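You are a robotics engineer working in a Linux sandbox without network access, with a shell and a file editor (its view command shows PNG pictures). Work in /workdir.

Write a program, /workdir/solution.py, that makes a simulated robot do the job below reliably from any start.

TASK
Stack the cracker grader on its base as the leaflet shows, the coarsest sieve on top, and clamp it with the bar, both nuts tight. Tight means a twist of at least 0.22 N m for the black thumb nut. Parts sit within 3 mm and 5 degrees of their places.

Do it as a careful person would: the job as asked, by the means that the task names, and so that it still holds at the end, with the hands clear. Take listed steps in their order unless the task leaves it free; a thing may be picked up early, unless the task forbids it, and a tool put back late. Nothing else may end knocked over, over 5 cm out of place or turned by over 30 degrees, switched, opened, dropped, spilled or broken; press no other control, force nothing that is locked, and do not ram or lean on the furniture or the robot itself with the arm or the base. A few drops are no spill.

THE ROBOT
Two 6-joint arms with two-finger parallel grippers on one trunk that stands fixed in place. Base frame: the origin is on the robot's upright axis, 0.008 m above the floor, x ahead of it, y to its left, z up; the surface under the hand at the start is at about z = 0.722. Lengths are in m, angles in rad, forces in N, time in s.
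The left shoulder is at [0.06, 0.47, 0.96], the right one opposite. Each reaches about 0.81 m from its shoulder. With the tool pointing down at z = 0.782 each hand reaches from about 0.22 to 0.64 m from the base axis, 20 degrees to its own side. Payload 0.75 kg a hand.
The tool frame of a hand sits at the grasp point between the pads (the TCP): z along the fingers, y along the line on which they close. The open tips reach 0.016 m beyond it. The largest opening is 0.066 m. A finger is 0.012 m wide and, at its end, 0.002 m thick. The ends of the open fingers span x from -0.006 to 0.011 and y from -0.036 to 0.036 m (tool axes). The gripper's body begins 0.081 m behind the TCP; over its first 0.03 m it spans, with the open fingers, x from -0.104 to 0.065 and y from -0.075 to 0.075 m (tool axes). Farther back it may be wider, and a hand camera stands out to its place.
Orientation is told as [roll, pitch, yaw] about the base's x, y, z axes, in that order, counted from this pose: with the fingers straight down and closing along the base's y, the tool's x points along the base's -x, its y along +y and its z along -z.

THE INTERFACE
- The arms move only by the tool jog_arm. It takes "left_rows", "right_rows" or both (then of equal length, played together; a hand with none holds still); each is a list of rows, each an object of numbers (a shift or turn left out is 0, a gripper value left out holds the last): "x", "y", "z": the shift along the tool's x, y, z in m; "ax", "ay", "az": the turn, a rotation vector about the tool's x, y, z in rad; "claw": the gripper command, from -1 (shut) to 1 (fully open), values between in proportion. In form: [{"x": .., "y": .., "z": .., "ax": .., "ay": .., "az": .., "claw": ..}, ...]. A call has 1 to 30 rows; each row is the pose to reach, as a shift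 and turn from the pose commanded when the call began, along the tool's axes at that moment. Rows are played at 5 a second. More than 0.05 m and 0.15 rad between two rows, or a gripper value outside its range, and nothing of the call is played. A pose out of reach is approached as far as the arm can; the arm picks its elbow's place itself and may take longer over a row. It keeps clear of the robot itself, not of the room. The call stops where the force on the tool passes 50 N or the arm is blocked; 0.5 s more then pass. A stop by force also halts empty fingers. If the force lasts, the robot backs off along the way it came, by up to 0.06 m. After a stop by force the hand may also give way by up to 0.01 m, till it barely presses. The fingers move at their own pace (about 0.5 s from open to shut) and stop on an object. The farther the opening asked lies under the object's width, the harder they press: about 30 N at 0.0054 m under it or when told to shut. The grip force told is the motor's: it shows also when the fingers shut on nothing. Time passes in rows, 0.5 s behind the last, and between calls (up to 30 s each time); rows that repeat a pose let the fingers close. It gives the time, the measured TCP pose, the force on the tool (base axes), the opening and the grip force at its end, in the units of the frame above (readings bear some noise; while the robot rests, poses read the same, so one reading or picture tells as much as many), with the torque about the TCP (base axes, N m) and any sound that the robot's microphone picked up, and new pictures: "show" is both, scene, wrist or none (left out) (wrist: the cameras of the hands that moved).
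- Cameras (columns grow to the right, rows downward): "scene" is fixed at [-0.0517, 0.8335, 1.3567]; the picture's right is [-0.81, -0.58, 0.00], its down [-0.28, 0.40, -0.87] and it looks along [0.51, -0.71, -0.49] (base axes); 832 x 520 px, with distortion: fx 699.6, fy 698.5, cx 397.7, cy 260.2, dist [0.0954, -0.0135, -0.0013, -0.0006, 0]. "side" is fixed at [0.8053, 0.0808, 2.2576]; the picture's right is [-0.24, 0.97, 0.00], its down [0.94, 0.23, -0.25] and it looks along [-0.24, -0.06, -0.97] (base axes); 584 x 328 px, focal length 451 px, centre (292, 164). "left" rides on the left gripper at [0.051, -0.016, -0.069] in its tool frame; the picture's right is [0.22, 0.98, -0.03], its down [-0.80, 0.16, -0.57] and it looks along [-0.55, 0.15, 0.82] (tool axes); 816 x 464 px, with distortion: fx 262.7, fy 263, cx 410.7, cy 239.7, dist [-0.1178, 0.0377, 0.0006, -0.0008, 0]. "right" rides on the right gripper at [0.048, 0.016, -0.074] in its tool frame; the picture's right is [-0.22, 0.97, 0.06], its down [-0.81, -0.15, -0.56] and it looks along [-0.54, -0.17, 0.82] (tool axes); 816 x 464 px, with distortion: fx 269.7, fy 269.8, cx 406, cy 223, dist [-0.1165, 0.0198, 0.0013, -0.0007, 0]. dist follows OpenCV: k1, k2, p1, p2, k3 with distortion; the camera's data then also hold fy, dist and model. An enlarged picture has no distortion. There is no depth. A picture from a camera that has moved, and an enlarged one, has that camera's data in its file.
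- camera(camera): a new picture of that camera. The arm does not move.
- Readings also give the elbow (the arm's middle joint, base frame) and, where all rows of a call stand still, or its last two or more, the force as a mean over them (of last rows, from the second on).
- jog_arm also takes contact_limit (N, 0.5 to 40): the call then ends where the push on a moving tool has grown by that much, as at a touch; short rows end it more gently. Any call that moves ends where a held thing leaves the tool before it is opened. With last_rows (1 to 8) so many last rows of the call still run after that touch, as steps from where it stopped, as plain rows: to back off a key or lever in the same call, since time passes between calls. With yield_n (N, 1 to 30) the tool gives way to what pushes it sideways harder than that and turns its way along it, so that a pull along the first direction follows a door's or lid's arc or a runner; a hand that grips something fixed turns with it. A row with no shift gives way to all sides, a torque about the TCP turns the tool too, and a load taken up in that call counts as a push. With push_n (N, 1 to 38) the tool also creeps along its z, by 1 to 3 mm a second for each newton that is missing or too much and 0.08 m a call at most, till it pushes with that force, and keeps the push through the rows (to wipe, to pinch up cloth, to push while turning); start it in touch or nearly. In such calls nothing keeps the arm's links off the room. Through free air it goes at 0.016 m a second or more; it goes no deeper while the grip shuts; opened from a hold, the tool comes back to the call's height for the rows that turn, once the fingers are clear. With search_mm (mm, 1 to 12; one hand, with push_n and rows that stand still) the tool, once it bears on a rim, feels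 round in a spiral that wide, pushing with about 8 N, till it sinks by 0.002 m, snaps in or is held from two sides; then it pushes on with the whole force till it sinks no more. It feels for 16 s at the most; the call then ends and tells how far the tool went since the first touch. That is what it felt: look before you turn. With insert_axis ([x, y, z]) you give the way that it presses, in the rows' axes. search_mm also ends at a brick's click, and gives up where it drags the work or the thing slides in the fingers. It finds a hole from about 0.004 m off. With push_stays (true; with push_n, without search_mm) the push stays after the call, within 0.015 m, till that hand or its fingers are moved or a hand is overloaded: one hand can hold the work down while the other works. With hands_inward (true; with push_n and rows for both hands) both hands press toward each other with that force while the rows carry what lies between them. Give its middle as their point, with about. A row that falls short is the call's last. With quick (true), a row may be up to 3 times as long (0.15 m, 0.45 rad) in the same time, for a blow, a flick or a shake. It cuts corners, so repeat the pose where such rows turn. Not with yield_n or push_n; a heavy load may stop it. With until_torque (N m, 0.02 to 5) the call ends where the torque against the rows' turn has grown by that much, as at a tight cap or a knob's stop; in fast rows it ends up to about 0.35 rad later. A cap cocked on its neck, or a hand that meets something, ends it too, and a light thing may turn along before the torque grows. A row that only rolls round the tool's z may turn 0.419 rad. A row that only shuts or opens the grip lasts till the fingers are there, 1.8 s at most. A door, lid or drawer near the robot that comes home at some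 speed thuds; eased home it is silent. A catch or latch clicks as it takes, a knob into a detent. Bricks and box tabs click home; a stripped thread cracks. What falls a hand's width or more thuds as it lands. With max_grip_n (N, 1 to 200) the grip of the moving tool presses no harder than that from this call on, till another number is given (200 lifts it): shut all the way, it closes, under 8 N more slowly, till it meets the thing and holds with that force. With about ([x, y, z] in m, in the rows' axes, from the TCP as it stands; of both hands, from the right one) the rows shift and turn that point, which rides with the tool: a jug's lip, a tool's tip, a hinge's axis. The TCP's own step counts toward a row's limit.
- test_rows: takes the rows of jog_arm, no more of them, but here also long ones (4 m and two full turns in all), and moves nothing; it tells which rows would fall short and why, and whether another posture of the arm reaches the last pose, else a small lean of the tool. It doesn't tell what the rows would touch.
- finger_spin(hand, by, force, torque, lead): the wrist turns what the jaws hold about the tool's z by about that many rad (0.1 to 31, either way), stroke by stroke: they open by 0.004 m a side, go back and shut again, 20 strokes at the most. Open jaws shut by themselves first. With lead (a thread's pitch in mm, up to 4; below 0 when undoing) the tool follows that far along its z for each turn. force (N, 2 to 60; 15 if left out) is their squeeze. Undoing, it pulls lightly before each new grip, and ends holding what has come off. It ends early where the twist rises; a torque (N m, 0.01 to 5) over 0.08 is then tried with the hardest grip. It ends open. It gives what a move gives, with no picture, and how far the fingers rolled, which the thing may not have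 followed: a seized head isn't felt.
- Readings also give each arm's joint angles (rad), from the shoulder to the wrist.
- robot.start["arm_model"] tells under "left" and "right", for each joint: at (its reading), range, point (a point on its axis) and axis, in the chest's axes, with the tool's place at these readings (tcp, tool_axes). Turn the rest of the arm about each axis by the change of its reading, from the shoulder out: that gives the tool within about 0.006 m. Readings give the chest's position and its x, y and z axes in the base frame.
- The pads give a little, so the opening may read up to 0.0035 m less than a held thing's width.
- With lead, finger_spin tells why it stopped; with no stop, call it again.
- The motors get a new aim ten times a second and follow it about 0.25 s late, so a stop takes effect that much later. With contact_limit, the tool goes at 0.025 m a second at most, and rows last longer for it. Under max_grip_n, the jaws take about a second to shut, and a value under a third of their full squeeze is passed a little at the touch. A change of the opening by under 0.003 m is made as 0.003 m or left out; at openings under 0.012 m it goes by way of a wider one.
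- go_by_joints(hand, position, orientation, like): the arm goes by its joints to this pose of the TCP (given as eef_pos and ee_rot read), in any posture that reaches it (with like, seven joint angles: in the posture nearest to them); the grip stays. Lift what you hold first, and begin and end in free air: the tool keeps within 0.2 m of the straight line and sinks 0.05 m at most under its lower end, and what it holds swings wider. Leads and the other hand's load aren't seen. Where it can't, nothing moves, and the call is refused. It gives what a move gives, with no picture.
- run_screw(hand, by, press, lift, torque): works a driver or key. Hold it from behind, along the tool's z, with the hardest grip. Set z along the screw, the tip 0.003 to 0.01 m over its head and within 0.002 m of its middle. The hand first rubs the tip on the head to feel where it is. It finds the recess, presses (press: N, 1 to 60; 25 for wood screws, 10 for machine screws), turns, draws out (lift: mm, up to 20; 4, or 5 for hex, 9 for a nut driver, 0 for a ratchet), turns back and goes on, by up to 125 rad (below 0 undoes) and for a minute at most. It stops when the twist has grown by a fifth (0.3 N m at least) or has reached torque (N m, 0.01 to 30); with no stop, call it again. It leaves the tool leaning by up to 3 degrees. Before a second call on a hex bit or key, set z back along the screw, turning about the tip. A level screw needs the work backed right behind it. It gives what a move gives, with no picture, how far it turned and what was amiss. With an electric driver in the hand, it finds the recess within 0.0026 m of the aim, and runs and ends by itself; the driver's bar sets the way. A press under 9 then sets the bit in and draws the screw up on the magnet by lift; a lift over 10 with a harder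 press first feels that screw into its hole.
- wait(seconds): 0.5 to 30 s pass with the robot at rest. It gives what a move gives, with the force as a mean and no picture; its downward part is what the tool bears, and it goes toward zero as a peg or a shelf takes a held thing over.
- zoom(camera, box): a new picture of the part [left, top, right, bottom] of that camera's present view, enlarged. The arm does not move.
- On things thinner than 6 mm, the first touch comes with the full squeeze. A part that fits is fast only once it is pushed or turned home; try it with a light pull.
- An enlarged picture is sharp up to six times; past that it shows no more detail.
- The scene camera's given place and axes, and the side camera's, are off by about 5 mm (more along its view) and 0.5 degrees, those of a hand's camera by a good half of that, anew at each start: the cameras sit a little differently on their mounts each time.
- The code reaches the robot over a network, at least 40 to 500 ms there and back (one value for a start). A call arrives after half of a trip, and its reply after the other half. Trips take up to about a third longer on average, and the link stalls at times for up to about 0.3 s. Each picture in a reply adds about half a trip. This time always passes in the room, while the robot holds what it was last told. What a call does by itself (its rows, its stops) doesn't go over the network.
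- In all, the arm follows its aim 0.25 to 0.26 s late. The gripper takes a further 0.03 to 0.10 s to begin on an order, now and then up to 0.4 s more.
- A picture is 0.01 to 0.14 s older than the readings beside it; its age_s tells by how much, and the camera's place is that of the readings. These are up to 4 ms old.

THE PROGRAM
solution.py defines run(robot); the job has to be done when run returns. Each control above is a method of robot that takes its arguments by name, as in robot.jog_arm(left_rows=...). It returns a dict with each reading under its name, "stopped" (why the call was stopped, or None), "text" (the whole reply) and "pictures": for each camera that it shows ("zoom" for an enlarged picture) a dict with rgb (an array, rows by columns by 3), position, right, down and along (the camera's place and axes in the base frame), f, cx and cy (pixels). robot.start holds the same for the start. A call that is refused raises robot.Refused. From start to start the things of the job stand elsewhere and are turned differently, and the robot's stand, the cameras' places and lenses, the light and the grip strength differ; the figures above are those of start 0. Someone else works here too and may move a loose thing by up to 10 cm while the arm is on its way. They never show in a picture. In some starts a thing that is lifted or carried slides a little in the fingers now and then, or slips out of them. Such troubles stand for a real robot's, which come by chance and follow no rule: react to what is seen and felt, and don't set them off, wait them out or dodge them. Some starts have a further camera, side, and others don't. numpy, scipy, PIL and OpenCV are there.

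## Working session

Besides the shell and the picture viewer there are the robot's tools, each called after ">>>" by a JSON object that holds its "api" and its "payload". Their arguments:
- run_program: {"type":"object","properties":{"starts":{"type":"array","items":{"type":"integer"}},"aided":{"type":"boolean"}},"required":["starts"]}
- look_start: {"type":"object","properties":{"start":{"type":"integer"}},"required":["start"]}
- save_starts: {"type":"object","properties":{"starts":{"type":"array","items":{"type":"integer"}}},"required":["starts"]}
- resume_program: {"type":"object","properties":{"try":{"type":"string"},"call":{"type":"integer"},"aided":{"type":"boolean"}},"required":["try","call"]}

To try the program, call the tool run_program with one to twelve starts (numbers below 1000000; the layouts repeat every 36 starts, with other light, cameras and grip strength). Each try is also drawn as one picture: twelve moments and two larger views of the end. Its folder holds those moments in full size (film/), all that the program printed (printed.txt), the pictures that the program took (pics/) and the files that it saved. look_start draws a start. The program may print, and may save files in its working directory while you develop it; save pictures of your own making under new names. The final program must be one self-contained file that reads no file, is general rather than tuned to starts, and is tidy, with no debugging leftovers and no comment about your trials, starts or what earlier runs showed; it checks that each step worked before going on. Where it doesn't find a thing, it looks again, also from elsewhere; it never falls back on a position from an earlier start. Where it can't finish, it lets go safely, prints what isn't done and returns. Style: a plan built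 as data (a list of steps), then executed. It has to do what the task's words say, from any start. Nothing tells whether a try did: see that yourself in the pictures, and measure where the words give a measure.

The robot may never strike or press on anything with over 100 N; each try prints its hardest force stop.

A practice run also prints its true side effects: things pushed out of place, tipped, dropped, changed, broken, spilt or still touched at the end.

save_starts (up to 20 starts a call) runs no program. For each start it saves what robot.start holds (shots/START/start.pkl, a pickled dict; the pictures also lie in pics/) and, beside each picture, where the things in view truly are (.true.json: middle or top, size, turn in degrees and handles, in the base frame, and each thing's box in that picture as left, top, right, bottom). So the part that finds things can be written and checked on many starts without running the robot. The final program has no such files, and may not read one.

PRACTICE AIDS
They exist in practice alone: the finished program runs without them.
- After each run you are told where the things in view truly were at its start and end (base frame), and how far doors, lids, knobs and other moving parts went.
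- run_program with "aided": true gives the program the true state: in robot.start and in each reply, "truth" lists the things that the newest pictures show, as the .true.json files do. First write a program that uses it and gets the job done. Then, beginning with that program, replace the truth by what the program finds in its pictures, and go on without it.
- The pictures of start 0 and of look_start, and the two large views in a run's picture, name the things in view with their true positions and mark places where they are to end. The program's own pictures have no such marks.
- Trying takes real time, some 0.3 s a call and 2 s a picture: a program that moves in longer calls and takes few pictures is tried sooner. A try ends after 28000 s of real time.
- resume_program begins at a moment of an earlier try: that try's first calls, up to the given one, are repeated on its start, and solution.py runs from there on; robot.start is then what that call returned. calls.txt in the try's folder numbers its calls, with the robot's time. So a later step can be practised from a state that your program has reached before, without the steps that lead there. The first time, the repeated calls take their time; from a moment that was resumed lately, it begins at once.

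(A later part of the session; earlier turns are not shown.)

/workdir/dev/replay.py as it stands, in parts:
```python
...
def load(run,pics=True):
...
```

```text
truly, at the end (base frame, m): grader base middle [0.371, 0.074, 0.829], turned -4.0 degrees; crumb pan middle [0.372, 0.075, 0.788], turned 128.0 degrees; medium sieve middle [0.371, 0.074, 0.817], turned 143.0 degrees; fine sieve middle [0.371, 0.074, 0.845], turned -163.0 degrees; coarse sieve middle [0.371, 0.074, 0.874], turned -117.0 degrees; grader lid middle [0.371, 0.074, 0.897], turned 25.0 degrees; clamp bar middle [0.372, 0.073, 0.917], turned -4.0 degrees; black thumb nut middle [0.456, 0.068, 0.93], turned 146.0 degrees; black thumb nut middle [0.286, 0.08, 0.93], turned 97.0 degrees; brown mailer left outer wall middle [0.374, -0.477, 0.726], turned to 0.0 degrees (shut 90.0, open 0.0); brown mailer left front ear middle [0.292, -0.451, 0.726], turned to -0.0 degrees (shut 90.0, open 0.0); brown mailer left wall top middle [0.384, -0.449, 0.726], turned to 0.0 degrees (shut 90.0, open 0.0); brown mailer left inner wall middle [0.394, -0.421, 0.726], turned to 0.0 degrees (shut 90.0, open 0.0); brown mailer middle [0.332, -0.595, 0.726], turned -110.0 degrees; brown mailer front wall middle [0.25, -0.565, 0.726], turned to 0.0 degrees (shut 90.0, open 0.0); brown mailer left back ear middle [0.455, -0.509, 0.726], turned to 0.0 degrees (shut 90.0, open 0.0)
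truly, parts that move: brown mailer left outer wall turns from 90 (shut) to 0 (open) degrees: 0 at the start, 0 to 0 on the way, 0 at the end; brown mailer left front ear turns from 90 (shut) to 0 (open) degrees: -0 at the start, -0 to -0 on the way, -0 at the end; brown mailer left wall top turns from 90 (shut) to 0 (open) degrees: 0 at the start, 0 to 0 on the way, 0 at the end; brown mailer left inner wall turns from 90 (shut) to 0 (open) degrees: 0 at the start, 0 to 0 on the way, 0 at the end; brown mailer front wall turns from 90 (shut) to 0 (open) degrees: 0 at the start, 0 to 0 on the way, 0 at the end; brown mailer left back ear turns from 90 (shut) to 0 (open) degrees: 0 at the start, 0 to 0 on the way, 0 at the end; brown mailer back wall turns from 90 (shut) to 0 (open) degrees: -0 at the start, -0 to -0 on the way, -0 at the end; brown mailer left lid wing turns from 90 (shut) to 0 (open) degrees: 0 at the start, 0 to 0 on the way, 0 at the end
Trouble at 'set the first sieve on the pan': the medium sieve is not where it was
The grader is stacked and clamped.

start 2903: the program ran to its end; ended at 1961 s after 800 calls; force stops 0; side effects: none; picture: runs/040_start2903/film.png
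truly, at the start (base frame, m): grader base middle [0.537, 0.113, 0.835], turned 95.0 degrees; crumb pan middle [0.513, -0.121, 0.754], turned -97.0 degrees; fine sieve middle [0.515, -0.33, 0.754], turned -87.0 degrees; medium sieve middle [0.398, 0.497, 0.754], turned -92.0 degrees; coarse sieve middle [0.386, 0.331, 0.754], turned -148.0 degrees; grader lid middle [0.594, 0.46, 0.75], turned 86.0 degrees; clamp bar middle [0.348, -0.142, 0.742], turned 72.0 degrees; black thumb nut middle [0.544, -0.251, 0.743], turned -40.0 degrees; black thumb nut middle [0.386, -0.256, 0.743], turned 31.0 degrees; grader parts board middle [0.456, -0.194, 0.732], turned -91.0 degrees; brown mailer left inner wall middle [0.349, -0.44, 0.73], turned to 0.0 degrees (shut 90.0, open 0.0); brown mailer left wall top middle [0.36, -0.467, 0.73], turned to 0.0 degrees (shut 90.0, open 0.0); brown mailer left back ear middle [0.453, -0.463, 0.73], turned to 0.0 degrees (shut 90.0, open 0.0); brown mailer left lid wing middle [0.542, -0.443, 0.73], turned to 0.0 degrees (shut 90.0, open 0.0); brown mailer left outer wall middle [0.372, -0.495, 0.73], turned to 0.0 degrees (shut 90.0, open 0.0)
truly, at the end (base frame, m): grader base middle [0.536, 0.112, 0.835], turned 95.0 degrees; crumb pan middle [0.536, 0.112, 0.794], turned 51.0 degrees; fine sieve middle [0.537, 0.113, 0.823], turned 43.0 degrees; medium sieve middle [0.537, 0.112, 0.851], turned 45.0 degrees; coarse sieve middle [0.537, 0.111, 0.88], turned 17.0 degrees; grader lid middle [0.538, 0.112, 0.904], turned 22.0 degrees; clamp bar middle [0.535, 0.112, 0.925], turned 95.0 degrees; black thumb nut middle [0.528, 0.198, 0.938], turned 129.0 degrees; black thumb nut middle [0.543, 0.026, 0.938], turned -83.0 degrees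; brown mailer left wall top middle [0.36, -0.467, 0.73], turned to 0.0 degrees (shut 90.0, open 0.0); brown mailer left outer wall middle [0.372, -0.495, 0.73], turned to 0.0 degrees (shut 90.0, open 0.0); brown mailer left front ear middle [0.293, -0.531, 0.73], turned to -0.0 degrees (shut 90.0, open 0.0); brown mailer left inner wall middle [0.349, -0.44, 0.73], turned to 0.0 degrees (shut 90.0, open 0.0); brown mailer left back ear middle [0.453, -0.463, 0.73], turned to 0.0 degrees (shut 90.0, open 0.0); brown mailer middle [0.421, -0.61, 0.73], turned -67.0 degrees; brown mailer front wall middle [0.34, -0.644, 0.73], turned to 0.0 degrees (shut 90.0, open 0.0)
truly, parts that move: brown mailer left inner wall turns from 90 (shut) to 0 (open) degrees: 0 at the start, 0 to 0 on the way, 0 at the end; brown mailer left wall top turns from 90 (shut) to 0 (open) degrees: 0 at the start, 0 to 0 on the way, 0 at the end; brown mailer left back ear turns from 90 (shut) to 0 (open) degrees: 0 at the start, 0 to 0 on the way, 0 at the end; brown mailer left lid wing turns from 90 (shut) to 0 (open) degrees: 0 at the start, 0 to 0 on the way, 0 at the end; brown mailer left outer wall turns from 90 (shut) to 0 (open) degrees: 0 at the start, 0 to 0 on the way, 0 at the end; brown mailer left front ear turns from 90 (shut) to 0 (open) degrees: -0 at the start, -0 to -0 on the way, -0 at the end; brown mailer front wall turns from 90 (shut) to 0 (open) degrees: 0 at the start, 0 to 0 on the way, 0 at the end; brown mailer back wall turns from 90 (shut) to 0 (open) degrees: -0 at the start, -0 to -0 on the way, -0 at the end
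Trouble at 'lay the bar over the studs': the bar does not sit right
The grader is stacked and clamped.

start 2940: the program ran to its end; ended at 1428 s after 635 calls; force stops 0; side effects: none; picture: runs/040_start2940/film.png
truly, at the start (base frame, m): grader base middle [0.462, 0.132, 0.84], turned 173.0 degrees; crumb pan middle [0.565, 0.52, 0.763], turned 124.0 degrees; fine sieve middle [0.435, -0.093, 0.763], turned 81.0 degrees; medium sieve middle [0.506, -0.245, 0.763], turned 136.0 degrees; coarse sieve middle [0.346, 0.499, 0.763], turned -106.0 degrees; grader lid middle [0.402, 0.353, 0.758], turned 28.0 degrees; clamp bar middle [0.329, -0.154, 0.751], turned 89.0 degrees; black thumb nut middle [0.286, -0.025, 0.752], turned -38.0 degrees; black thumb nut middle [0.369, -0.221, 0.752], turned -118.0 degrees; grader parts board middle [0.431, -0.159, 0.741], turned -88.0 degrees; grader parts board middle [0.439, 0.419, 0.741], turned -87.0 degrees; brown mailer left inner wall middle [0.398, -0.39, 0.738], turned to 0.0 degrees (shut 90.0, open 0.0); brown mailer left front ear middle [0.293, -0.407, 0.738], turned to -0.0 degrees (shut 90.0, open 0.0); brown mailer left wall top middle [0.385, -0.416, 0.738], turned to 0.0 degrees (shut 90.0, open 0.0); grader leaflet middle [0.732, 0.028, 0.87], turned -90.0 degrees; brown mailer left outer wall middle [0.371, -0.443, 0.738], turned to 0.0 degrees (shut 90.0, open 0.0)
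truly, at the end (base frame, m): grader base middle [0.462, 0.132, 0.84], turned 173.0 degrees; crumb pan middle [0.463, 0.132, 0.8], turned -13.0 degrees; fine sieve middle [0.462, 0.132, 0.828], turned 11.0 degrees; medium sieve middle [0.463, 0.132, 0.856], turned -134.0 degrees; coarse sieve middle [0.463, 0.132, 0.883], turned -50.0 degrees; grader lid middle [0.462, 0.132, 0.907], turned 151.0 degrees; clamp bar middle [0.463, 0.131, 0.927], turned 173.0 degrees; black thumb nut middle [0.545, 0.122, 0.939], turned 61.0 degrees; black thumb nut middle [0.379, 0.143, 0.939], turned -114.0 degrees; brown mailer middle [0.315, -0.555, 0.738], turned -117.0 degrees; brown mailer left outer wall middle [0.371, -0.443, 0.738], turned to 0.0 degrees (shut 90.0, open 0.0); brown mailer front wall middle [0.237, -0.515, 0.738], turned to 0.0 degrees (shut 90.0, open 0.0); brown mailer left front ear middle [0.293, -0.407, 0.738], turned to -0.0 degrees (shut 90.0, open 0.0); brown mailer left wall top middle [0.385, -0.416, 0.738], turned to 0.0 degrees (shut 90.0, open 0.0); brown mailer back wall middle [0.394, -0.594, 0.738], turned to -0.0 degrees (shut 90.0, open 0.0); brown mailer left back ear middle [0.448, -0.484, 0.738], turned to 0.0 degrees (shut 90.0, open 0.0)
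truly, parts that move: brown mailer left inner wall turns from 90 (shut) to 0 (open) degrees: 0 at the start, 0 to 0 on the way, 0 at the end; brown mailer left front ear turns from 90 (shut) to 0 (open) degrees: -0 at the start, -0 to -0 on the way, -0 at the end; brown mailer left wall top turns from 90 (shut) to 0 (open) degrees: 0 at the start, 0 to 0 on the way, 0 at the end; brown mailer left outer wall turns from 90 (shut) to 0 (open) degrees: 0 at the start, 0 to 0 on the way, 0 at the end; brown mailer front wall turns from 90 (shut) to 0 (open) degrees: 0 at the start, 0 to 0 on the way, 0 at the end; brown mailer back wall turns from 90 (shut) to 0 (open) degrees: -0 at the start, -0 to -0 on the way, -0 at the end; brown mailer left back ear turns from 90 (shut) to 0 (open) degrees: 0 at the start, 0 to 0 on the way, 0 at the end; brown mailer lid turns from 90 (shut) to 0 (open) degrees: -0 at the start, -0 to -0 on the way, -0 at the end
The grader is stacked and clamped.
```

```bash
cd /workdir; cp solution.py dev/final_040.py; ls runs/040_start2606 | head; wc runs/040_start2606/calls.txt; tail -n 110 runs/040_start2606/calls.txt | cut -c1-260 | head -70
```

```text
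calls.txt
film
film.png
pics
printed.txt
solution.py
  655  2620 12902 runs/040_start2606/calls.txt
546 1332.0 s jog_arm
547 1333.8 s jog_arm
548 1334.6 s jog_arm
549 1336.3 s jog_arm
550 1338.0 s jog_arm
551 1339.5 s jog_arm
552 1340.4 s jog_arm
553 1342.0 s jog_arm
554 1343.7 s jog_arm
555 1350.4 s jog_arm
556 1352.7 s jog_arm
557 1354.3 s jog_arm
558 1361.8 s jog_arm
559 1362.0 s zoom
560 1368.0 s jog_arm
561 1368.1 s zoom
562 1373.8 s jog_arm
563 1374.7 s go_by_joints
564 1375.6 s jog_arm
565 1376.7 s jog_arm
566 1377.6 s jog_arm
567 1378.5 s jog_arm
568 1383.4 s jog_arm
569 1383.6 s zoom
570 1385.2 s jog_arm
571 1385.3 s zoom
572 1391.3 s jog_arm
573 1392.2 s go_by_joints
574 1393.1 s jog_arm
575 1394.0 s jog_arm
576 1395.0 s jog_arm
577 1395.8 s jog_arm
578 1401.2 s jog_arm
579 1401.3 s zoom
580 1402.9 s jog_arm
581 1403.1 s zoom
582 1408.6 s jog_arm
583 1409.5 s go_by_joints
584 1410.4 s jog_arm
585 1411.2 s jog_arm
586 1412.1 s jog_arm
587 1413.2 s jog_arm
588 1416.9 s jog_arm
589 1422.5 s jog_arm
590 1428.0 s jog_arm
591 1428.2 s zoom
592 1434.7 s jog_arm
593 1434.8 s zoom
594 1440.8 s jog_arm
595 1441.7 s go_by_joints
596 1442.5 s jog_arm
597 1443.5 s jog_arm
598 1444.3 s jog_arm
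599 1445.2 s jog_arm
600 1450.6 s jog_arm
601 1450.8 s zoom
602 1452.3 s jog_arm
603 1452.6 s zoom
604 1457.9 s jog_arm
605 1458.8 s go_by_joints
606 1459.7 s jog_arm
607 1460.5 s jog_arm
608 1461.5 s jog_arm
609 1462.4 s jog_arm
610 1467.4 s jog_arm
611 1467.6 s zoom
612 1469.2 s jog_arm
613 1469.4 s zoom
614 1474.7 s jog_arm
615 1475.5 s go_by_joints
```

View /workdir/runs/040_start2606/film.png

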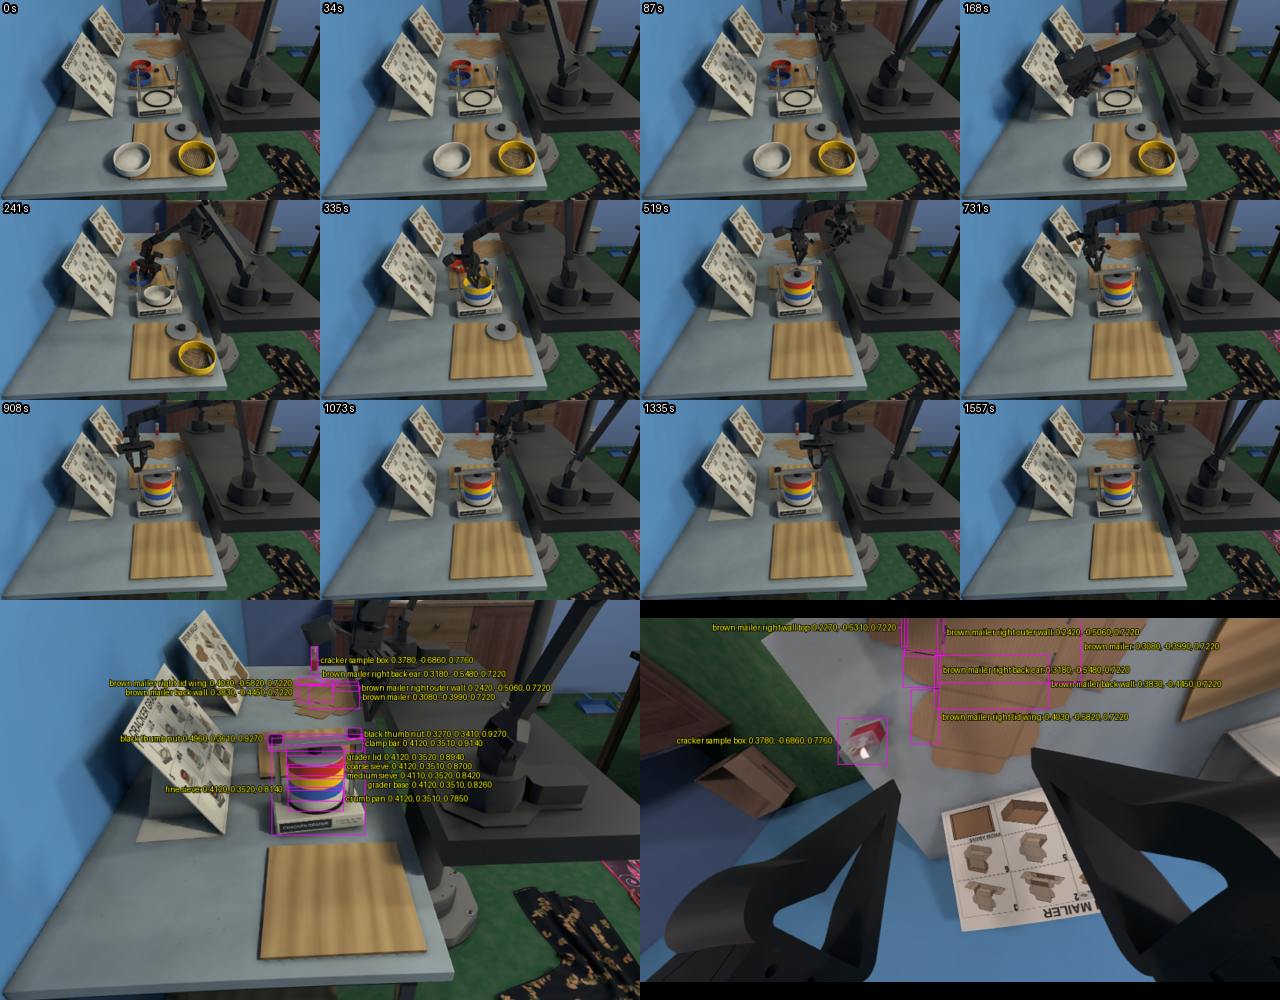

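```bash
cd /workdir && cat dev/rec.py dev/dbg.py; sed -n 196,220p src/b_arm.py; cat src/f_room.py src/j_wrench.py
```

```text
# ---- development harness
import pickle as _pk, time as _time, sys as _sys, traceback as _tb
np.set_printoptions(precision=2,suppress=True,linewidth=220)
class Recorder:
    def __init__(s,robot,start=None):
        s._r=robot; s.start=start or robot.start; s.Refused=robot.Refused; s.f=open('rec.pkl','wb'); s.n=0; s.truth=robot.start.get('truth'); s.last=robot.start
        _pk.dump(s.start,s.f)
    def __getattr__(s,name):
        def call(**kw):
            try: r=getattr(s._r,name)(**kw)
            except s.Refused as e:
                _pk.dump((name,kw,str(e)),s.f); raise
            s.n+=1
            d=dict(r); d['pictures']={k:{a:b for a,b in p.items() if a!='rgb'} for k,p in (r.get('pictures') or {}).items()}
            _pk.dump((name,kw,d),s.f); s.f.flush()
            if 'truth' in r: s.truth=r['truth']
            if 'time' in r: s.last=r
            odd=[k+': '+str(r[k]) for k in r if name not in('zoom','camera') and not k.startswith(('left','right','chest','time','text','truth','pictures')) and (r[k] or k!='stopped')]
            if odd: print('   [call',s.n,name,odd,']')
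            return r
        return call
    def true(s,name): return [(t['centre'],t['yaw'],t['tilt']) for t in s.truth or [] if name in t['name'] and 'yaw' in t]
def harness(f):
    def run(robot):
        old=_sys.stdout; _sys.stdout=open('log.txt','w',1); t=_time.time()
        try: f(robot)
        except Exception: _tb.print_exc(file=_sys.stdout); print('EXC',file=old)
        print('real time',_time.time()-t,'cpu',_time.process_time())
        _sys.stdout=old
    return run
SH={'grader base':BASE,'crumb pan':PAN,'medium sieve':SIEVE,'fine sieve':SIEVE,'coarse sieve':SIEVE,'grader lid':LID,'clamp bar':BAR,'black thumb nut':NUT}
def true_room(arms,truth):
    b=[t for t in truth if t['name']=='grader base'][0]; sc=(sum(b['size'])/0.556)
    room=Room(arms,b['foot_top_z'][0]+0.008)
    for t in truth:
        if t['name'] in SH:
            sh=SH[t['name']]; room.things.append(Thing(t['name'],sh,frame(about(Z,t['yaw']*DEG),[*t['centre'][:2],(t['centre'][2]+sum(t['foot_top_z']))/3-sh.height*sc/2]),sc))
    return room
import types as _types
class _P(_pk.Pickler):
    def persistent_id(s,o):
        if isinstance(o,Recorder) or type(o).__name__=='Replay': return 'robot'
        if isinstance(o,type) and globals().get(o.__name__) is o and o.__name__ not in('Rotation',): return o.__name__
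        if isinstance(o,Shape):
            for k,v in globals().items():
                if v is o and k.isupper(): return k
def save(o,f): _P(open(f,'wb')).dump(o)
def restore(f,robot):
    class U(_pk.Unpickler):
        def persistent_load(s,i): return robot if i=='robot' else globals()[i]
    return U(open(f,'rb')).load()
_R=[None]; _DN=[0]
def LOG(*a):
    r=_R[0]; s=' '.join(np.array2string(x,precision=1,separator=' ',sign='-') if isinstance(x,np.ndarray) and abs(x).max()>1.001 else str(x) for x in a)
    print(' ',r.n if r else 0,round(r.last['time']) if r else 0,' '.join(s.split()).replace('[ ','['))
def TRUE(t):
    r=_R[0]
    if not r or not r.truth: return ''
    key={'base':'grader base'}.get(t.name,t.name); c=[x for x in r.truth if key in x['name'] and 'yaw' in x]
    if not c: return 'T?'
    x=min(c,key=lambda x:norm(np.array(x['centre'])-t.place)); return 'T(%d %d %d y%d t%d%s)'%(*np.round(np.array(x['centre'])*1000),x['yaw'],x['tilt'],' s%.3f'%(sum(x['size'])/.556) if t.name=='base' else '')
def DRAW(views,movers,things):
    if len(views)>4: return
    _DN[0]+=1; ims=[cv2.resize(draw(v,movers,things),(816,460)) for v in views]
    cv2.imwrite(f'd{_R[0].n:04d}_{_DN[0]:03d}.jpg',np.hstack(ims),[1,85])
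def _steps(job,robot,first):
    for i in range(first,len(PLAN)):
        print('STEP',i,PLAN[i].words,robot.n,round(robot.last['time']),'cpu',round(_time.process_time()))
        if i>=3:
            sv=job.survey; job.survey=[]; save(job,f'step{i}.pkl'); job.survey=sv
        if not carry_out(PLAN[i],job,robot): print('GAVE UP'); break
    else: print('DONE',robot.n,round(robot.last['time']))
    carry_out(WITHDRAWAL,job,robot)
RESUME=None
AFTER=''
@harness
def run(robot):
    if RESUME:
        d=f'/workdir/runs/{RESUME[0]}/'; _R[0]=robot=Recorder(robot,_pk.load(open(d+'rec.pkl','rb'))); robot.n=RESUME[2]
        import os
        late=not os.path.exists(d+f'step{RESUME[1]}.pkl'); job=restore(d+f'step{RESUME[1]-late}.pkl',robot); job.__dict__.setdefault('grips_used',[])
        if late:
            for a in job.arms: a.take(robot._r.wait(seconds=.5)); a.aim_anew()
            job.nut_for[-POST].own[2,3]=NUT_ON_BAR*MM*job.base.scale; job.nut_gap(-POST)
        exec(AFTER)
        _steps(job,robot,RESUME[1])
    else:
        _R[0]=robot=Recorder(robot); _steps(Job(robot),robot,0)
def NOTE(*a):
    with open('notes.pkl','ab') as f: _pk.dump((_R[0].n,)+a,f)
def _true(t):
    r=_R[0]; key={'base':'grader base'}.get(t.name,t.name); c=[x for x in r.truth or [] if key in x['name'] and 'yaw' in x and 'mailer' not in x['name']]
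    return min(c,key=lambda x:norm(np.array(x['centre'])-t.place)) if c else None
def MISS(part,base,seat):
    p,b=_true(part),_true(base)
    if not(p and b): return ''
    s=sum(b['size'])/.556; h=heading(np.array(b['yaw']*DEG)); h=h*np.sign(h@base.pose[:3,0])
    return 'TM(%.0f %.0f %.1f t%d)'%(*((np.array(p['centre'])-b['centre'])*1000-h*seat.x*s-Z*(seat.z+part.shape.height*500-103)*s),p['tilt'])
def STACK(job):
    b=_true(job.base); o=''
    for t in job.layers+[job.bar]:
        if t.carrier is job.base:
            p=_true(t); o+=' %s(%.1f %.1f'%(t.name[0],*(job.base.pose[:2,:2]@t.own[:2,3]*1000))+('|%.0f %.0f)'%tuple((np.array(p['centre'])-b['centre'])[:2]*1000) if p and b else ')')
    return o
Room.random=np.random.default_rng(0)
                options.append((left + (0.03 * used.sum() + 0.15 * reverses) * within, change))
            change = min(options, key=score_of)[1]
            way = np.where(change != 0, np.sign(change), self.way)
            across = np.maximum(way * (self.read + self.lag(self.read, way) - self.aim), 0) * way * (change != 0)
            before, self.way = self.read, way
            a0=self.aim#DBG
            self.send([self.aim + 0.85 * (change + across)])
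            NOTE(self.name,before,a0,self.aim,self.read,change,self.lag(before,way),step_to(goal,self.pose@point))#DBG
            self.learn((self.read - before) * way > 0.0025)
        return norm(step_to(self.pose @ point, goal) * weight)

    def open_to(self, opening):
        self.send([self.aim], opening)

    def ease(self):
        """Stop pressing on whatever the tool touches."""
        self.way, self.press = np.zeros(6), 0
        self.send([self.read + self.lag(self.read, 0)])


def told_camera_pose(picture):
    u, _, v = np.linalg.svd(np.array([picture["right"], picture["down"], picture["along"]], float).T)
    return frame(u @ v, picture["position"])
# ---------------------------------------------------------------- moving about the room

BOARD = 8 * MM


class Room:
    """The arms, the table's height, the grader's parts and the obstacles. Boards may lie anywhere on the table."""

    def __init__(self, arms, table):
        self.arms, self.table, self.things, self.random = arms, table, [], np.random.default_rng(0)
        self.obstacles = [Thing("trunk", Shape(boxes=[(200, 620, 0, 845)]), frame(shift=(-0.02, 0, 0)))]

    def other(self, arm):
        return self.arms[arm is self.arms[0]]

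    def clearance(self, arm, postures, opening, without=None, load=None, precise=False):
        """How far the arm, and what it holds at `load` (points in the tool's axes), stays from the table and the things.

        In `precise` work a gap counts the more the nearer it is to the fingertips, and these may go down to the table.
        """
        centres, radii = arm.balls(postures, opening)
        if load is not None:
            centres = np.concatenate([centres, carry(arm.fk(postures), load)], -2)
            radii = np.r_[radii, np.full(len(load), 2 * MM)]
        gaps = centres[..., 2] - self.table - np.where(precise & (radii < 8 * MM), -BOARD, BOARD)
        for thing in self.things + self.obstacles:
            if thing is not without:
                gaps = np.minimum(gaps, thing.distance(centres))
        return ((gaps - radii) * (np.maximum(12 * MM / radii, 1) if precise else 1)).min(-1)

    def apart(self, arm, postures):
        """How far the arm, with what it holds, stays from the other one, less a margin."""
        centres, radii = arm.balls(postures, WIDEST)
        centres, radii = centres[..., ::2, :], radii[::2]
        if arm.held:
            centres = np.concatenate([centres, carry(arm.fk(postures), arm.held.own[None, :3, 3])], -2)
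            radii = np.r_[radii, arm.held.radius]
        theirs = zip(*self.other(arm).balls(self.other(arm).q, WIDEST))
        return np.min([(norm(centres - centre) - radii).min(-1) - radius for centre, radius in theirs], 0) - 0.03

    def rest(self, arm):
        if norm(arm.q - on_side(arm, REST)) > 0.2:
            self.go(arm, on_side(arm, REST))

    def travel(self, arm, goal):
        """Go to a posture; the other arm makes way where it has to."""
        if arm.slack(goal) < -0.1:
            raise Trouble(f"the {arm.name} arm cannot reach")
        if not self.other(arm).held and self.apart(arm, np.linspace(arm.q, goal, 12)[3:]).min() < 0.015:
            self.rest(self.other(arm))
        self.go(arm, goal)

    def go(self, arm, goal):
        """Go to a posture by a short way that keeps well clear of everything, slowly where it is narrow."""
        load = None if arm.held is None else carry(inv(arm.pose), arm.held.outline[::3])

        def gaps(postures):
            return np.minimum(self.clearance(arm, postures, arm.opening, arm.held, load), self.apart(arm, postures))

        ends = np.array([arm.q, goal])
        tools, end_gaps = arm.fk(ends), gaps(ends)

        def risks(postures):
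            away = np.array([norm(step_to(tool, arm.fk(postures)) * [1, 1, 1, 0.1, 0.1, 0.1]) for tool in tools])
            least = np.minimum(8 * MM, np.min(end_gaps[:, None] - 1.5 * MM + 0.05 * away, 0))
            gap = gaps(postures)
            return np.where(gap > least, 1 + 8 * np.maximum(1 - gap / 0.035, 0) ** 2, np.inf)

        random = self.random
        shifts = np.vstack([np.outer([0.02, 0.045, 0.08, 0.12, 0.17, 0.23], Z), 0.11 * heading(np.arange(16) * np.pi / 8)])
        mixed = ends[0] + random.uniform(-0.1, 1.1, (120, 1)) * (ends[1] - ends[0]) + [0, -0.15, 0.05, 0, 0, 0]
        mixed += random.normal(size=mixed.shape) * [0.2, 0.25, 0.25, 0.1, 0.2, 0.2] * random.uniform(0.2, 1.3, (120, 1))
        nodes = np.vstack([arm.ik(frame(shift=shifts) @ tool) for tool in tools] + [mixed])
        nodes = np.vstack([ends, nodes[(arm.slack(nodes) > 0) & np.isfinite(risks(nodes))]])
        costs = norm((nodes[:, None] - nodes) * [1, 1, 0.7, 0.4, 0.4, 0.2]) + 0.03

        def stretch(a, b):
            return np.linspace(nodes[a], nodes[b], int(norm((nodes[a] - nodes[b]) * [1, 1, 1, 0.5, 0.5, 0.25]) / 0.02) + 2)[1:]

        checked = set()
        while True:
            lengths, before = dijkstra(costs, indices=0, return_predecessors=True)
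            if np.isinf(lengths[1]):
                raise NoWay(f"there is no free way for the {arm.name} arm")
            path = [1]
            while path[0]:
                path.insert(0, before[path[0]])
            legs = list(zip(path, path[1:]))
            if checked.issuperset(legs):
                break
            for leg in set(legs) - checked:
                costs[leg] *= 0.6 * risks(stretch(*leg)).mean()
                checked.add(leg)
        way = np.vstack([stretch(*leg) for leg in legs])
        arm.follow(way, np.clip(ndimage.minimum_filter1d(gaps(way), 5) / 0.035, 0.25, 1.0 if arm.held else 1.3))

    def vantage(self, arm, points, distance, elevation, own, unlike, facing, reluctance):
        """A free posture from which the camera sees the points well, from the side they are `facing`, and not
        along the lines of sight `unlike`; the greater the `reluctance`, the nearer to the present one."""
        middle, view = (points.min(0) + points.max(0)) / 2, View(arm, arm.robot.start["pictures"][arm.name])
        bearing, rise, reach = grid(np.arange(0, 360, 15) * DEG, np.clip(elevation + np.array([-0.2, 0, 0.2, 0.45]), -0.3, 1.5),
                                    distance * np.array([1, 1.3, 1.7, 2.3])).T
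        lines = heading(bearing) * np.cos(rise)[:, None] + Z * np.sin(rise)[:, None]
        eyes = middle + reach[:, None] * lines
        postures = arm.ik(looking(arm, eyes[:, None], middle, np.arange(-180, 180, 30) * DEG))
        costs = reluctance * norm(postures - arm.q)
        costs += (abs(rise - elevation) + np.log(reach / distance) - 2 * lines @ facing)[:, None]
        for line in unlike:
            costs += 1.5 * (lines @ unit(line))[:, None] ** 4
        usable = (arm.slack(postures) > 0.05) & (abs(postures[..., 3]) < 1.6)
        usable[usable] = np.minimum(self.clearance(arm, postures[usable], arm.opening), self.apart(arm, postures[usable])) > 0.03
        costs[~usable] = np.inf
        balls = [self.other(arm).balls(self.other(arm).q, self.other(arm).opening)]
        best, choice = np.inf, None
        for index in np.argsort(costs.min(1)):
            if costs[index].min() >= best:
                break
            hidden = hidden_by(self.things + self.obstacles, balls, eyes[index], points, own)
            for posture, cost in zip(postures[index, usable[index]], costs[index, usable[index]]):
                view.pose = arm.fk(posture) @ arm.mount
                cost += 2.5 * np.mean(hidden | ~view.shows(points))
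                if cost < best:
                    best, choice = cost, posture
        if choice is None:
            raise NoWay(f"the {arm.name} hand has no place to look from")
        return choice

    def look(self, arms, points, distance, elevation, own=None, unlike=(), facing=np.zeros(3)):
        """An enlarged picture of the points by each of the arms, each from another side, as far as it gets there."""
        views = []
        for arm in arms:
            lines = [view.pose[:3, 3] - points.mean(0) for view in [*unlike, *views]]
            for reluctance in (0.04, 0.2, 0.6, 2):
                with contextlib.suppress(NoWay):
                    self.travel(arm, self.vantage(arm, points, distance, elevation, own, lines, facing, reluctance))
                    break
                LOG('no way to look',arm.name,reluctance)#DBG
            views.append(self.photo(arm, points))
        return views

    def photo(self, arm, points=None):
        """A new picture from the hand's camera, enlarged around `points` if any are given."""
        balls = [self.other(arm).balls(self.other(arm).q, self.other(arm).opening)]
        if points is None:
            return View(arm, arm.robot.camera(camera=arm.name)["pictures"][arm.name], balls)
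        whole = View(arm, arm.robot.start["pictures"][arm.name])
        pixels = whole.lens(carry(inv(arm.pose @ arm.mount), points + 0.012 * unit(points - points.mean(0))))
        low = np.clip(pixels.min(0) - 4, 0, whole.size - 60)
        high = np.clip(pixels.max(0) + 4, low + 40, whole.size)
        return View(arm, arm.robot.zoom(camera=arm.name, box=[int(v) for v in (*low, *high)])["pictures"]["zoom"], balls)
# ---------------------------------------------------------------- turning a nut

NUT_ON_STUD, NUT_ON_BAR, PITCH = 204.3, 196.0, 1.25
TIGHT, TWIST_AIMED_AT = 0.22, 0.38
LIGHT_SQUEEZE, STEADYING_PRESS = 12, 10


class Wrench:
    """A hand around a nut that rides on the base. It turns the nut in strokes about the stud, so it may lean.

    `turn_left` is how far the nut has still to turn to reach the bar, if it has followed every stroke.
    `drift` is how far the hand has been found to stray for each rad of a stroke.
    """

    def __init__(self, room, arm, nut, grip):
        self.room, self.arm, self.nut, self.grip = room, arm, nut, grip
        self.turn_left = (nut.own[2, 3] / nut.scale / MM - NUT_ON_BAR) / PITCH * 2 * np.pi
        self.loose = (HANDLES[NUT].width * nut.scale + 10) * MM
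        self.angle, self.strokes, self.look_after, self.drift = 0, 0, 3, np.zeros(3)
        self.sweep = self.free_sweep()
        LOG('wrench',arm.name,'sweep',round(self.sweep/DEG),'lean',round(180-tilt_of(arm.pose)/DEG),'left %.1f'%self.turn_left)#DBG

    def free_sweep(self):
        sweep = sweeps(self.room, self.arm, self.nut, self.nut.pose, self.grip[None])[0, 0]
        if sweep < 1.5 * NOTCH:
            raise Trouble(f"the {self.arm.name} hand has no room to turn the nut")
        return sweep

    def swing(self, angle, opening, speed):
        """Set the fingers and go round to an angle; gives the torque about the stud that holds the hand back."""
        arm, nut = self.arm, self.nut
        if opening and arm.press:
            arm.ease()
        nut.own[2, 3] = (NUT_ON_BAR + max(self.turn_left, 0) / (2 * np.pi) * PITCH) * nut.scale * MM
        angles = np.linspace(self.angle, angle, int(abs(angle - self.angle) / 0.12) + 2)[1:]
        tools = frame(shift=-np.outer(angles, self.drift)) @ nut.pose @ frame(about(-Z, angles)) @ self.grip
        arm.follow(arm.ik(tools), speed, opening > 0, opening)
        self.angle = angle
        force, torque = (arm.reply[arm.name + key] for key in ("_force", "_torque"))
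        LOG('swing %.2f left %.1f open %.1f T %.2f'%(angle,self.turn_left,arm.opening*1000,torque[2] + np.cross(arm.pose[:3, 3] - nut.place, force)[2]),step_to(nut.pose,arm.pose@inv(self.grip))[:3]*1000,'Fz',force[2],TRUE(nut),TRUE(nut.carrier))#DBG
        return torque[2] + np.cross(arm.pose[:3, 3] - nut.place, force)[2]

    def go_back(self):
        """Go back for a new grip; now and then see whether the strokes have made the base creep, and steer against that."""
        self.swing(0, self.loose, 1.6)
        self.strokes += 1
        if self.strokes < self.look_after:
            return
        before, view = self.nut.place, self.room.photo(self.arm, surroundings(self.nut))
        if not recognise(self.nut.carrier, doubt_of(2 * MM, turn=0.01), [view], self.room.things):
            raise Trouble("the nut is not where it was")
        creep = self.nut.place - before
        self.look_after = 3 if norm(creep) > 0.7 * MM else 6
        if self.look_after == 3:
            self.drift = np.clip(self.drift * self.sweep + 1.5 * creep / self.strokes, -3 * MM, 3 * MM) / self.sweep
            self.sweep = self.free_sweep()
            LOG('creep',creep*1000,'drift',self.drift*self.sweep*1000,'sweep',round(self.sweep/DEG))#DBG
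        self.strokes = 0

    def stroke(self, by, speed, squeeze=FULL_SQUEEZE, press=0):
        """Turn the nut by that much at the most; gives the torque at the end."""
        if self.angle > self.sweep - 0.12:
            self.go_back()
        by = min(by, self.sweep - self.angle)
        self.turn_left -= by
        self.arm.squeeze, self.arm.press = squeeze, press
        try:
            torque = self.swing(self.angle + by, 0, speed)
        finally:
            self.arm.squeeze = FULL_SQUEEZE
        if not has_in_fingers(self.arm, self.nut):
            raise Trouble("the fingers have lost the nut")
        return torque

    def run_down(self, until_left):
        """Turn in long strokes, so lightly that the fingers would slip before the base follows, while the nut runs freely."""
        torques = []
        while self.turn_left > until_left + 0.1:
            torques.append(self.stroke(self.turn_left - until_left, 1.3, LIGHT_SQUEEZE))
            if torques[-1] > np.median(torques) + 0.15 and torques[-1] > self.idle_torque() + 0.2:
                break

    def idle_torque(self):
        """What the end of the last stroke takes with open fingers."""
        angle = self.angle
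        self.swing(max(angle - 0.25, 0), self.loose, 1)
        return self.swing(angle, self.loose, 1)

    def tighten(self):
        """Turn on in short strokes until the nut is tight, bearing down so that the base stays put; gives the twist."""
        torques, twists, until_left = [], [], min(self.turn_left, 0) - 3
        while twists or self.turn_left > until_left:
            lacking = max(TWIST_AIMED_AT - max(twists, default=0), -0.1)
            torques.append(self.stroke(0.11 + 0.3 * lacking, 1, press=STEADYING_PRESS * (1.5 if twists else 1)))
            if twists or len(torques) < 2 or torques[-1] > np.median(torques) + 0.13:
                twist = torques[-1] - self.idle_torque()
                LOG('twist %.2f'%twist)#DBG
                twists = twists + [twist] if twist > 0.18 else []
            if len(twists) > 3 or len(twists) > 1 and np.mean(twists[-2:]) > TWIST_AIMED_AT - 0.05:
                break
        return max(twists, default=0)

    def let_go(self):
        """Go back to where the hand came down, and up from there."""
        self.swing(0, self.loose, 1.6)
        self.arm.back_off()
```

```bash
cd /workdir && cat > solution.py <<'EOF'
import pickle
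def run(robot):
    s=robot.start
    print(s["text"][:1500])
    pickle.dump({k:v for k,v in s.items() if k!='pictures'},open('s.pkl','wb'))
EOF
```

```text
(no output)
```

>>> {"api": "resume_program", "payload": {"try": "040_start2606", "call": 562}}

```text
start 2606: the program ran to its end; ended at 1374 s after 0 calls; force stops 0; side effects: none; picture: runs/041_start2606/film.png
truly, at the start (base frame, m): grader base middle [0.412, 0.351, 0.826], turned -173.0 degrees; crumb pan middle [0.514, 0.688, 0.746], turned -19.0 degrees; fine sieve middle [0.506, 0.114, 0.746], turned 6.0 degrees; medium sieve middle [0.289, 0.694, 0.746], turned 154.0 degrees; coarse sieve middle [0.501, -0.043, 0.746], turned 118.0 degrees; grader lid middle [0.321, 0.536, 0.742], turned 83.0 degrees; clamp bar middle [0.329, 0.012, 0.735], turned 96.0 degrees; black thumb nut middle [0.327, 0.19, 0.728], turned 58.0 degrees; black thumb nut middle [0.405, -0.009, 0.735], turned 98.0 degrees; grader parts board middle [0.432, 0.039, 0.725], turned -85.0 degrees; brown mailer left inner wall middle [0.404, -0.242, 0.722], turned to 0.0 degrees (shut 90.0, open 0.0); brown mailer left front ear middle [0.297, -0.25, 0.722], turned to -0.0 degrees (shut 90.0, open 0.0); brown mailer left wall top middle [0.388, -0.267, 0.722], turned to 0.0 degrees (shut 90.0, open 0.0); brown mailer left outer wall middle [0.373, -0.292, 0.722], turned to 0.0 degrees (shut 90.0, open 0.0); brown mailer left back ear middle [0.445, -0.34, 0.722], turned to 0.0 degrees (shut 90.0, open 0.0); brown mailer front wall middle [0.233, -0.353, 0.722], turned to 0.0 degrees (shut 90.0, open 0.0)
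truly, at the end (base frame, m): grader base middle [0.412, 0.351, 0.826], turned -173.0 degrees; crumb pan middle [0.412, 0.351, 0.785], turned 100.0 degrees; fine sieve middle [0.412, 0.352, 0.814], turned 134.0 degrees; medium sieve middle [0.411, 0.352, 0.842], turned 121.0 degrees; coarse sieve middle [0.412, 0.351, 0.87], turned -82.0 degrees; grader lid middle [0.412, 0.352, 0.894], turned 39.0 degrees; clamp bar middle [0.412, 0.351, 0.914], turned -173.0 degrees; black thumb nut middle [0.496, 0.361, 0.927], turned 21.0 degrees; black thumb nut middle [0.327, 0.341, 0.927], turned 53.0 degrees; grader parts board middle [0.432, 0.039, 0.725], turned -85.0 degrees; grader leaflet middle [0.73, 0.225, 0.854], turned -86.0 degrees; grader parts board middle [0.38, 0.614, 0.725], turned -90.0 degrees; brown mailer left inner wall middle [0.404, -0.242, 0.722], turned to 0.0 degrees (shut 90.0, open 0.0)
truly, parts that move: brown mailer left inner wall turns from 90 (shut) to 0 (open) degrees: 0 at the start, 0 to 0 on the way, 0 at the end; brown mailer left front ear turns from 90 (shut) to 0 (open) degrees: -0 at the start, -0 to -0 on the way, -0 at the end; brown mailer left wall top turns from 90 (shut) to 0 (open) degrees: 0 at the start, 0 to 0 on the way, 0 at the end; brown mailer left outer wall turns from 90 (shut) to 0 (open) degrees: 0 at the start, 0 to 0 on the way, 0 at the end; brown mailer left back ear turns from 90 (shut) to 0 (open) degrees: 0 at the start, 0 to 0 on the way, 0 at the end; brown mailer front wall turns from 90 (shut) to 0 (open) degrees: 0 at the start, 0 to 0 on the way, 0 at the end; brown mailer right back ear turns from 90 (shut) to 0 (open) degrees: 0 at the start, 0 to 0 on the way, 0 at the end; brown mailer back wall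 turns from 90 (shut) to 0 (open) degrees: -0 at the start, -0 to -0 on the way, -0 at the end
time: 1373.8
left_eef_pos: [0.1838, 0.4076, 0.8927]
left_ee_rot: [-0.463, 0.941, 0.073]
left_force: [9.1, 1.5, -7.8]
left_torque: [0.12, -0.31, 0.14]
left_grip_width: 0.0404
left_gripper_force: 0.0
left_joint angles: [-0.141, 0.138, 0.0, 2.426, 0.407, 1.541, -0.058]
left_elbow: [0.1589, 0.4843, 1.249]
left hand out of reach, approached as far as the arm can: row 18 (row 18: the arm would meet the robot's body; short by 0.009 m and 0.07 rad)
right_eef_pos: [0.431, 0.15, 0.9176]
right_ee_rot: [0.696, 1.213, -0.918]
right_force: [-13.6, -17.2, 5.5]
right_torque: [0.04, -0.02, 0.29]
right_grip_width: 0.066
right_gripper_force: 0.1
right_joint angles: [0.876, 0.956, 0.0, 1.002, 1.656, 0.597, 1.044]
right_elbow: [0.239, -0.2549, 1.0841]
left joints allow a turn about the tool's z of: [0.0, -2.967]
chest position: [-0.0, 0.0, 0.96]
chest axes: [[1.0, 0.0, 0.0], [0.0, 1.0, 0.0], [0.0, 0.0, 1.0]]
```

```bash
cd /workdir && cp dev/final_040.py solution.py && cat dev/tools.py | head -40; ls runs/040_start2606/film runs/041_start2606/film; ls runs/040_start2606/pics | head -8; cat start0/pics/000_side.json | head -c 600
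```

```text
def draw(v,ths,allth=None,crop=False,gamma=0.8):
    im=((v.rgb[...,::-1]/255.)**gamma*255).astype(np.uint8).copy();U=[]
    for t in ths:
        for sc in scans_of(t,[v],list(allth or ths),0.002):
            pl,stg=sc.peaks(); good=(stg*np.exp(-.5*(pl/np.hypot(.00025,.8*sc.pixel))**2)).max(1)>0.25
            U.append((v.project(sc.points),good))
    k=1;o=np.zeros(2)
    if crop and U:
        A=np.vstack([u for u,_ in U]);c=(A.min(0)+A.max(0))/2;k=min(4,*(v.size/(np.ptp(A,axis=0)+30)));o=v.size/2-k*c
        im=cv2.warpAffine(im,np.array([[k,0,o[0]],[0,k,o[1]]]),tuple(map(int,v.size)),flags=cv2.INTER_CUBIC)
    for us,good in U:
        for u,g in zip(us*k+o,good): cv2.circle(im,tuple(int(x*16) for x in u),22,(0,255,0) if g else (255,0,255),-1,cv2.LINE_AA,4)
    return im
def names(room): 
    N={t.name.split()[0] if 'sieve' in t.name else t.name.split()[-1]:t for t in room.things}; N['nut0']=room.things[-2]; return N
runs/040_start2606/film:
00_0s.png
01_34s.png
02_87s.png
03_168s.png
04_241s.png
05_335s.png
06_519s.png
07_731s.png
08_908s.png
09_1073s.png
10_1335s.png
11_1557s.png

runs/041_start2606/film:
00_0s.png
01_34s.png
02_73s.png
03_148s.png
04_216s.png
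05_300s.png
06_464s.png
07_654s.png
08_861s.png
09_1013s.png
10_1202s.png
11_1374s.png
000_left.json
000_left.png
000_right.json
000_right.png
000_scene.json
000_scene.png
000_side.json
000_side.png
{"position": [0.8053, 0.0808, 2.2576], "right": [-0.2385, 0.9711, 0.0], "down": [0.94, 0.2309, -0.2514], "along": [-0.2441, -0.06, -0.9679], "f": 450.6, "cx": 292.0, "cy": 164.0, "age_s": 0.083}
```

View /workdir/runs/040_start2643/film.png

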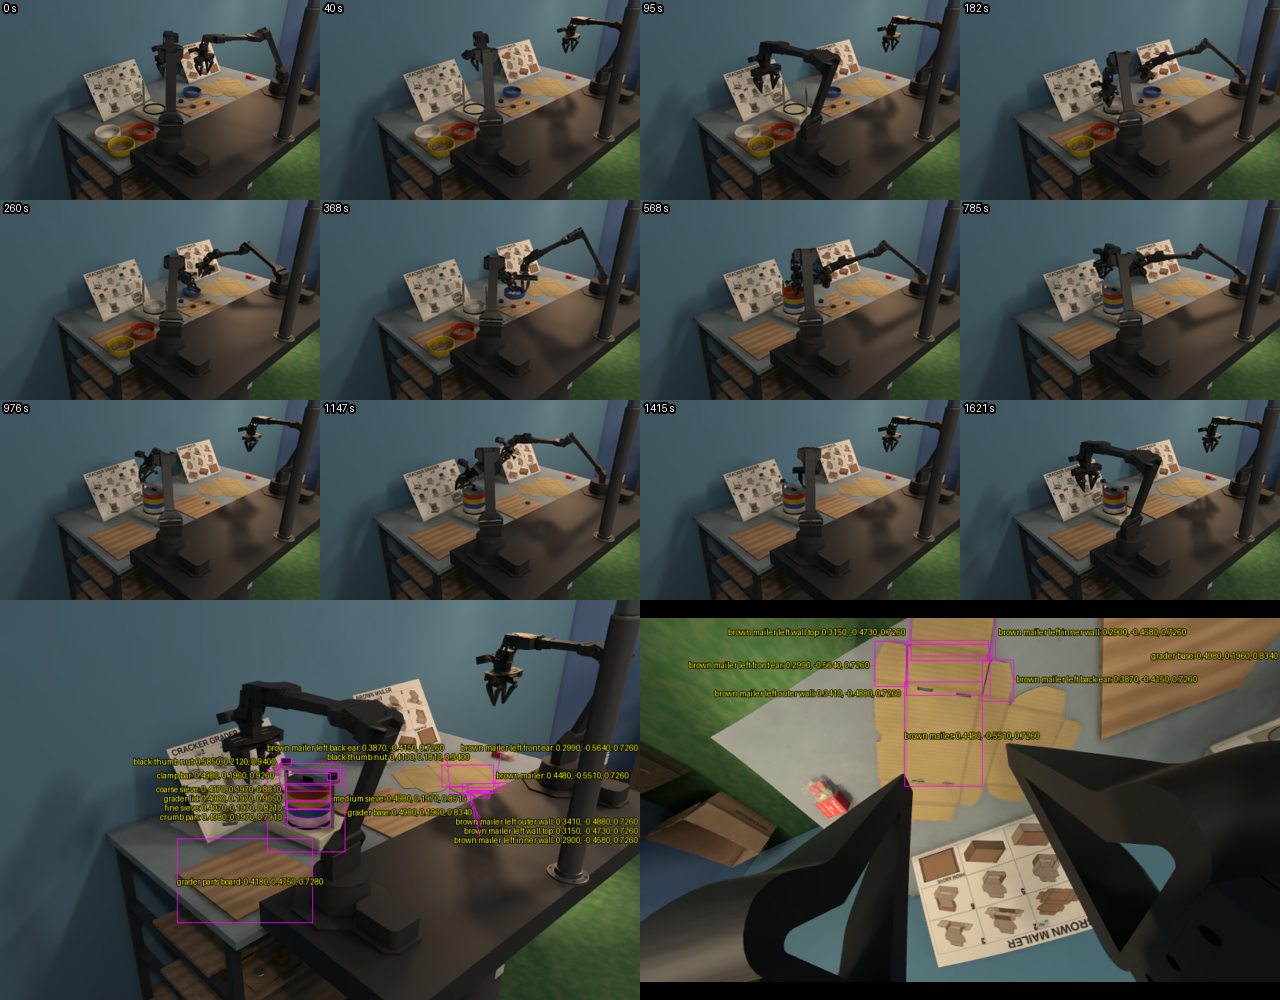

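```bash
cd /workdir && cat > dev/t43.py <<'EOF'
import json,cv2,numpy as np
j=json.load(open('runs/040_start2606/pics/000_scene.json')); print(j)
im=cv2.imread('runs/041_start2606/film/11_1374s.png'); im0=cv2.imread('runs/040_start2606/pics/000_scene.png'); print(im.shape,im0.shape)
R=np.array([j['right'],j['down'],j['along']]); 
K=np.array([[j['f'],0,j['cx']],[0,j.get('fy',j['f']),j['cy']],[0,0,1]])
def pr(P): return cv2.projectPoints((P-j['position'])@R.T,np.zeros(3),np.zeros(3),K,np.array(j.get('dist',[0]*5),float))[0][:,0]
im0=((im0/255.)**.6*255).astype(np.uint8); im=((im/255.)**.6*255).astype(np.uint8)
a=np.linspace(0,6.283,60)
for r,z in((.105,.84),(.105,.86),(.07,.86),(.07,.99)):
    P=np.c_[.06+r*np.cos(a),.47+r*np.sin(a),0*a+z]
    cv2.polylines(im0,[pr(P).astype(np.int32)],True,(0,255,0),1)
cv2.imwrite('/tmp/v.png',np.hstack([im0,cv2.resize(im,im0.shape[1::-1])]))
EOF
python3 dev/t43.py
```

```text
{'position': [0.4381, 1.1927, 1.3455], 'right': [-0.9978, 0.0667, 0.0], 'down': [0.0379, 0.5673, -0.8227], 'along': [-0.0548, -0.8208, -0.5685], 'f': 560.2, 'cx': 427.1, 'cy': 259.5, 'fy': 559.8, 'dist': [0.0293, 0.0055, 0.0003, -0.0005, 0], 'model': 'radial', 'age_s': 0.065}
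(400, 640, 3) (520, 832, 3)
```

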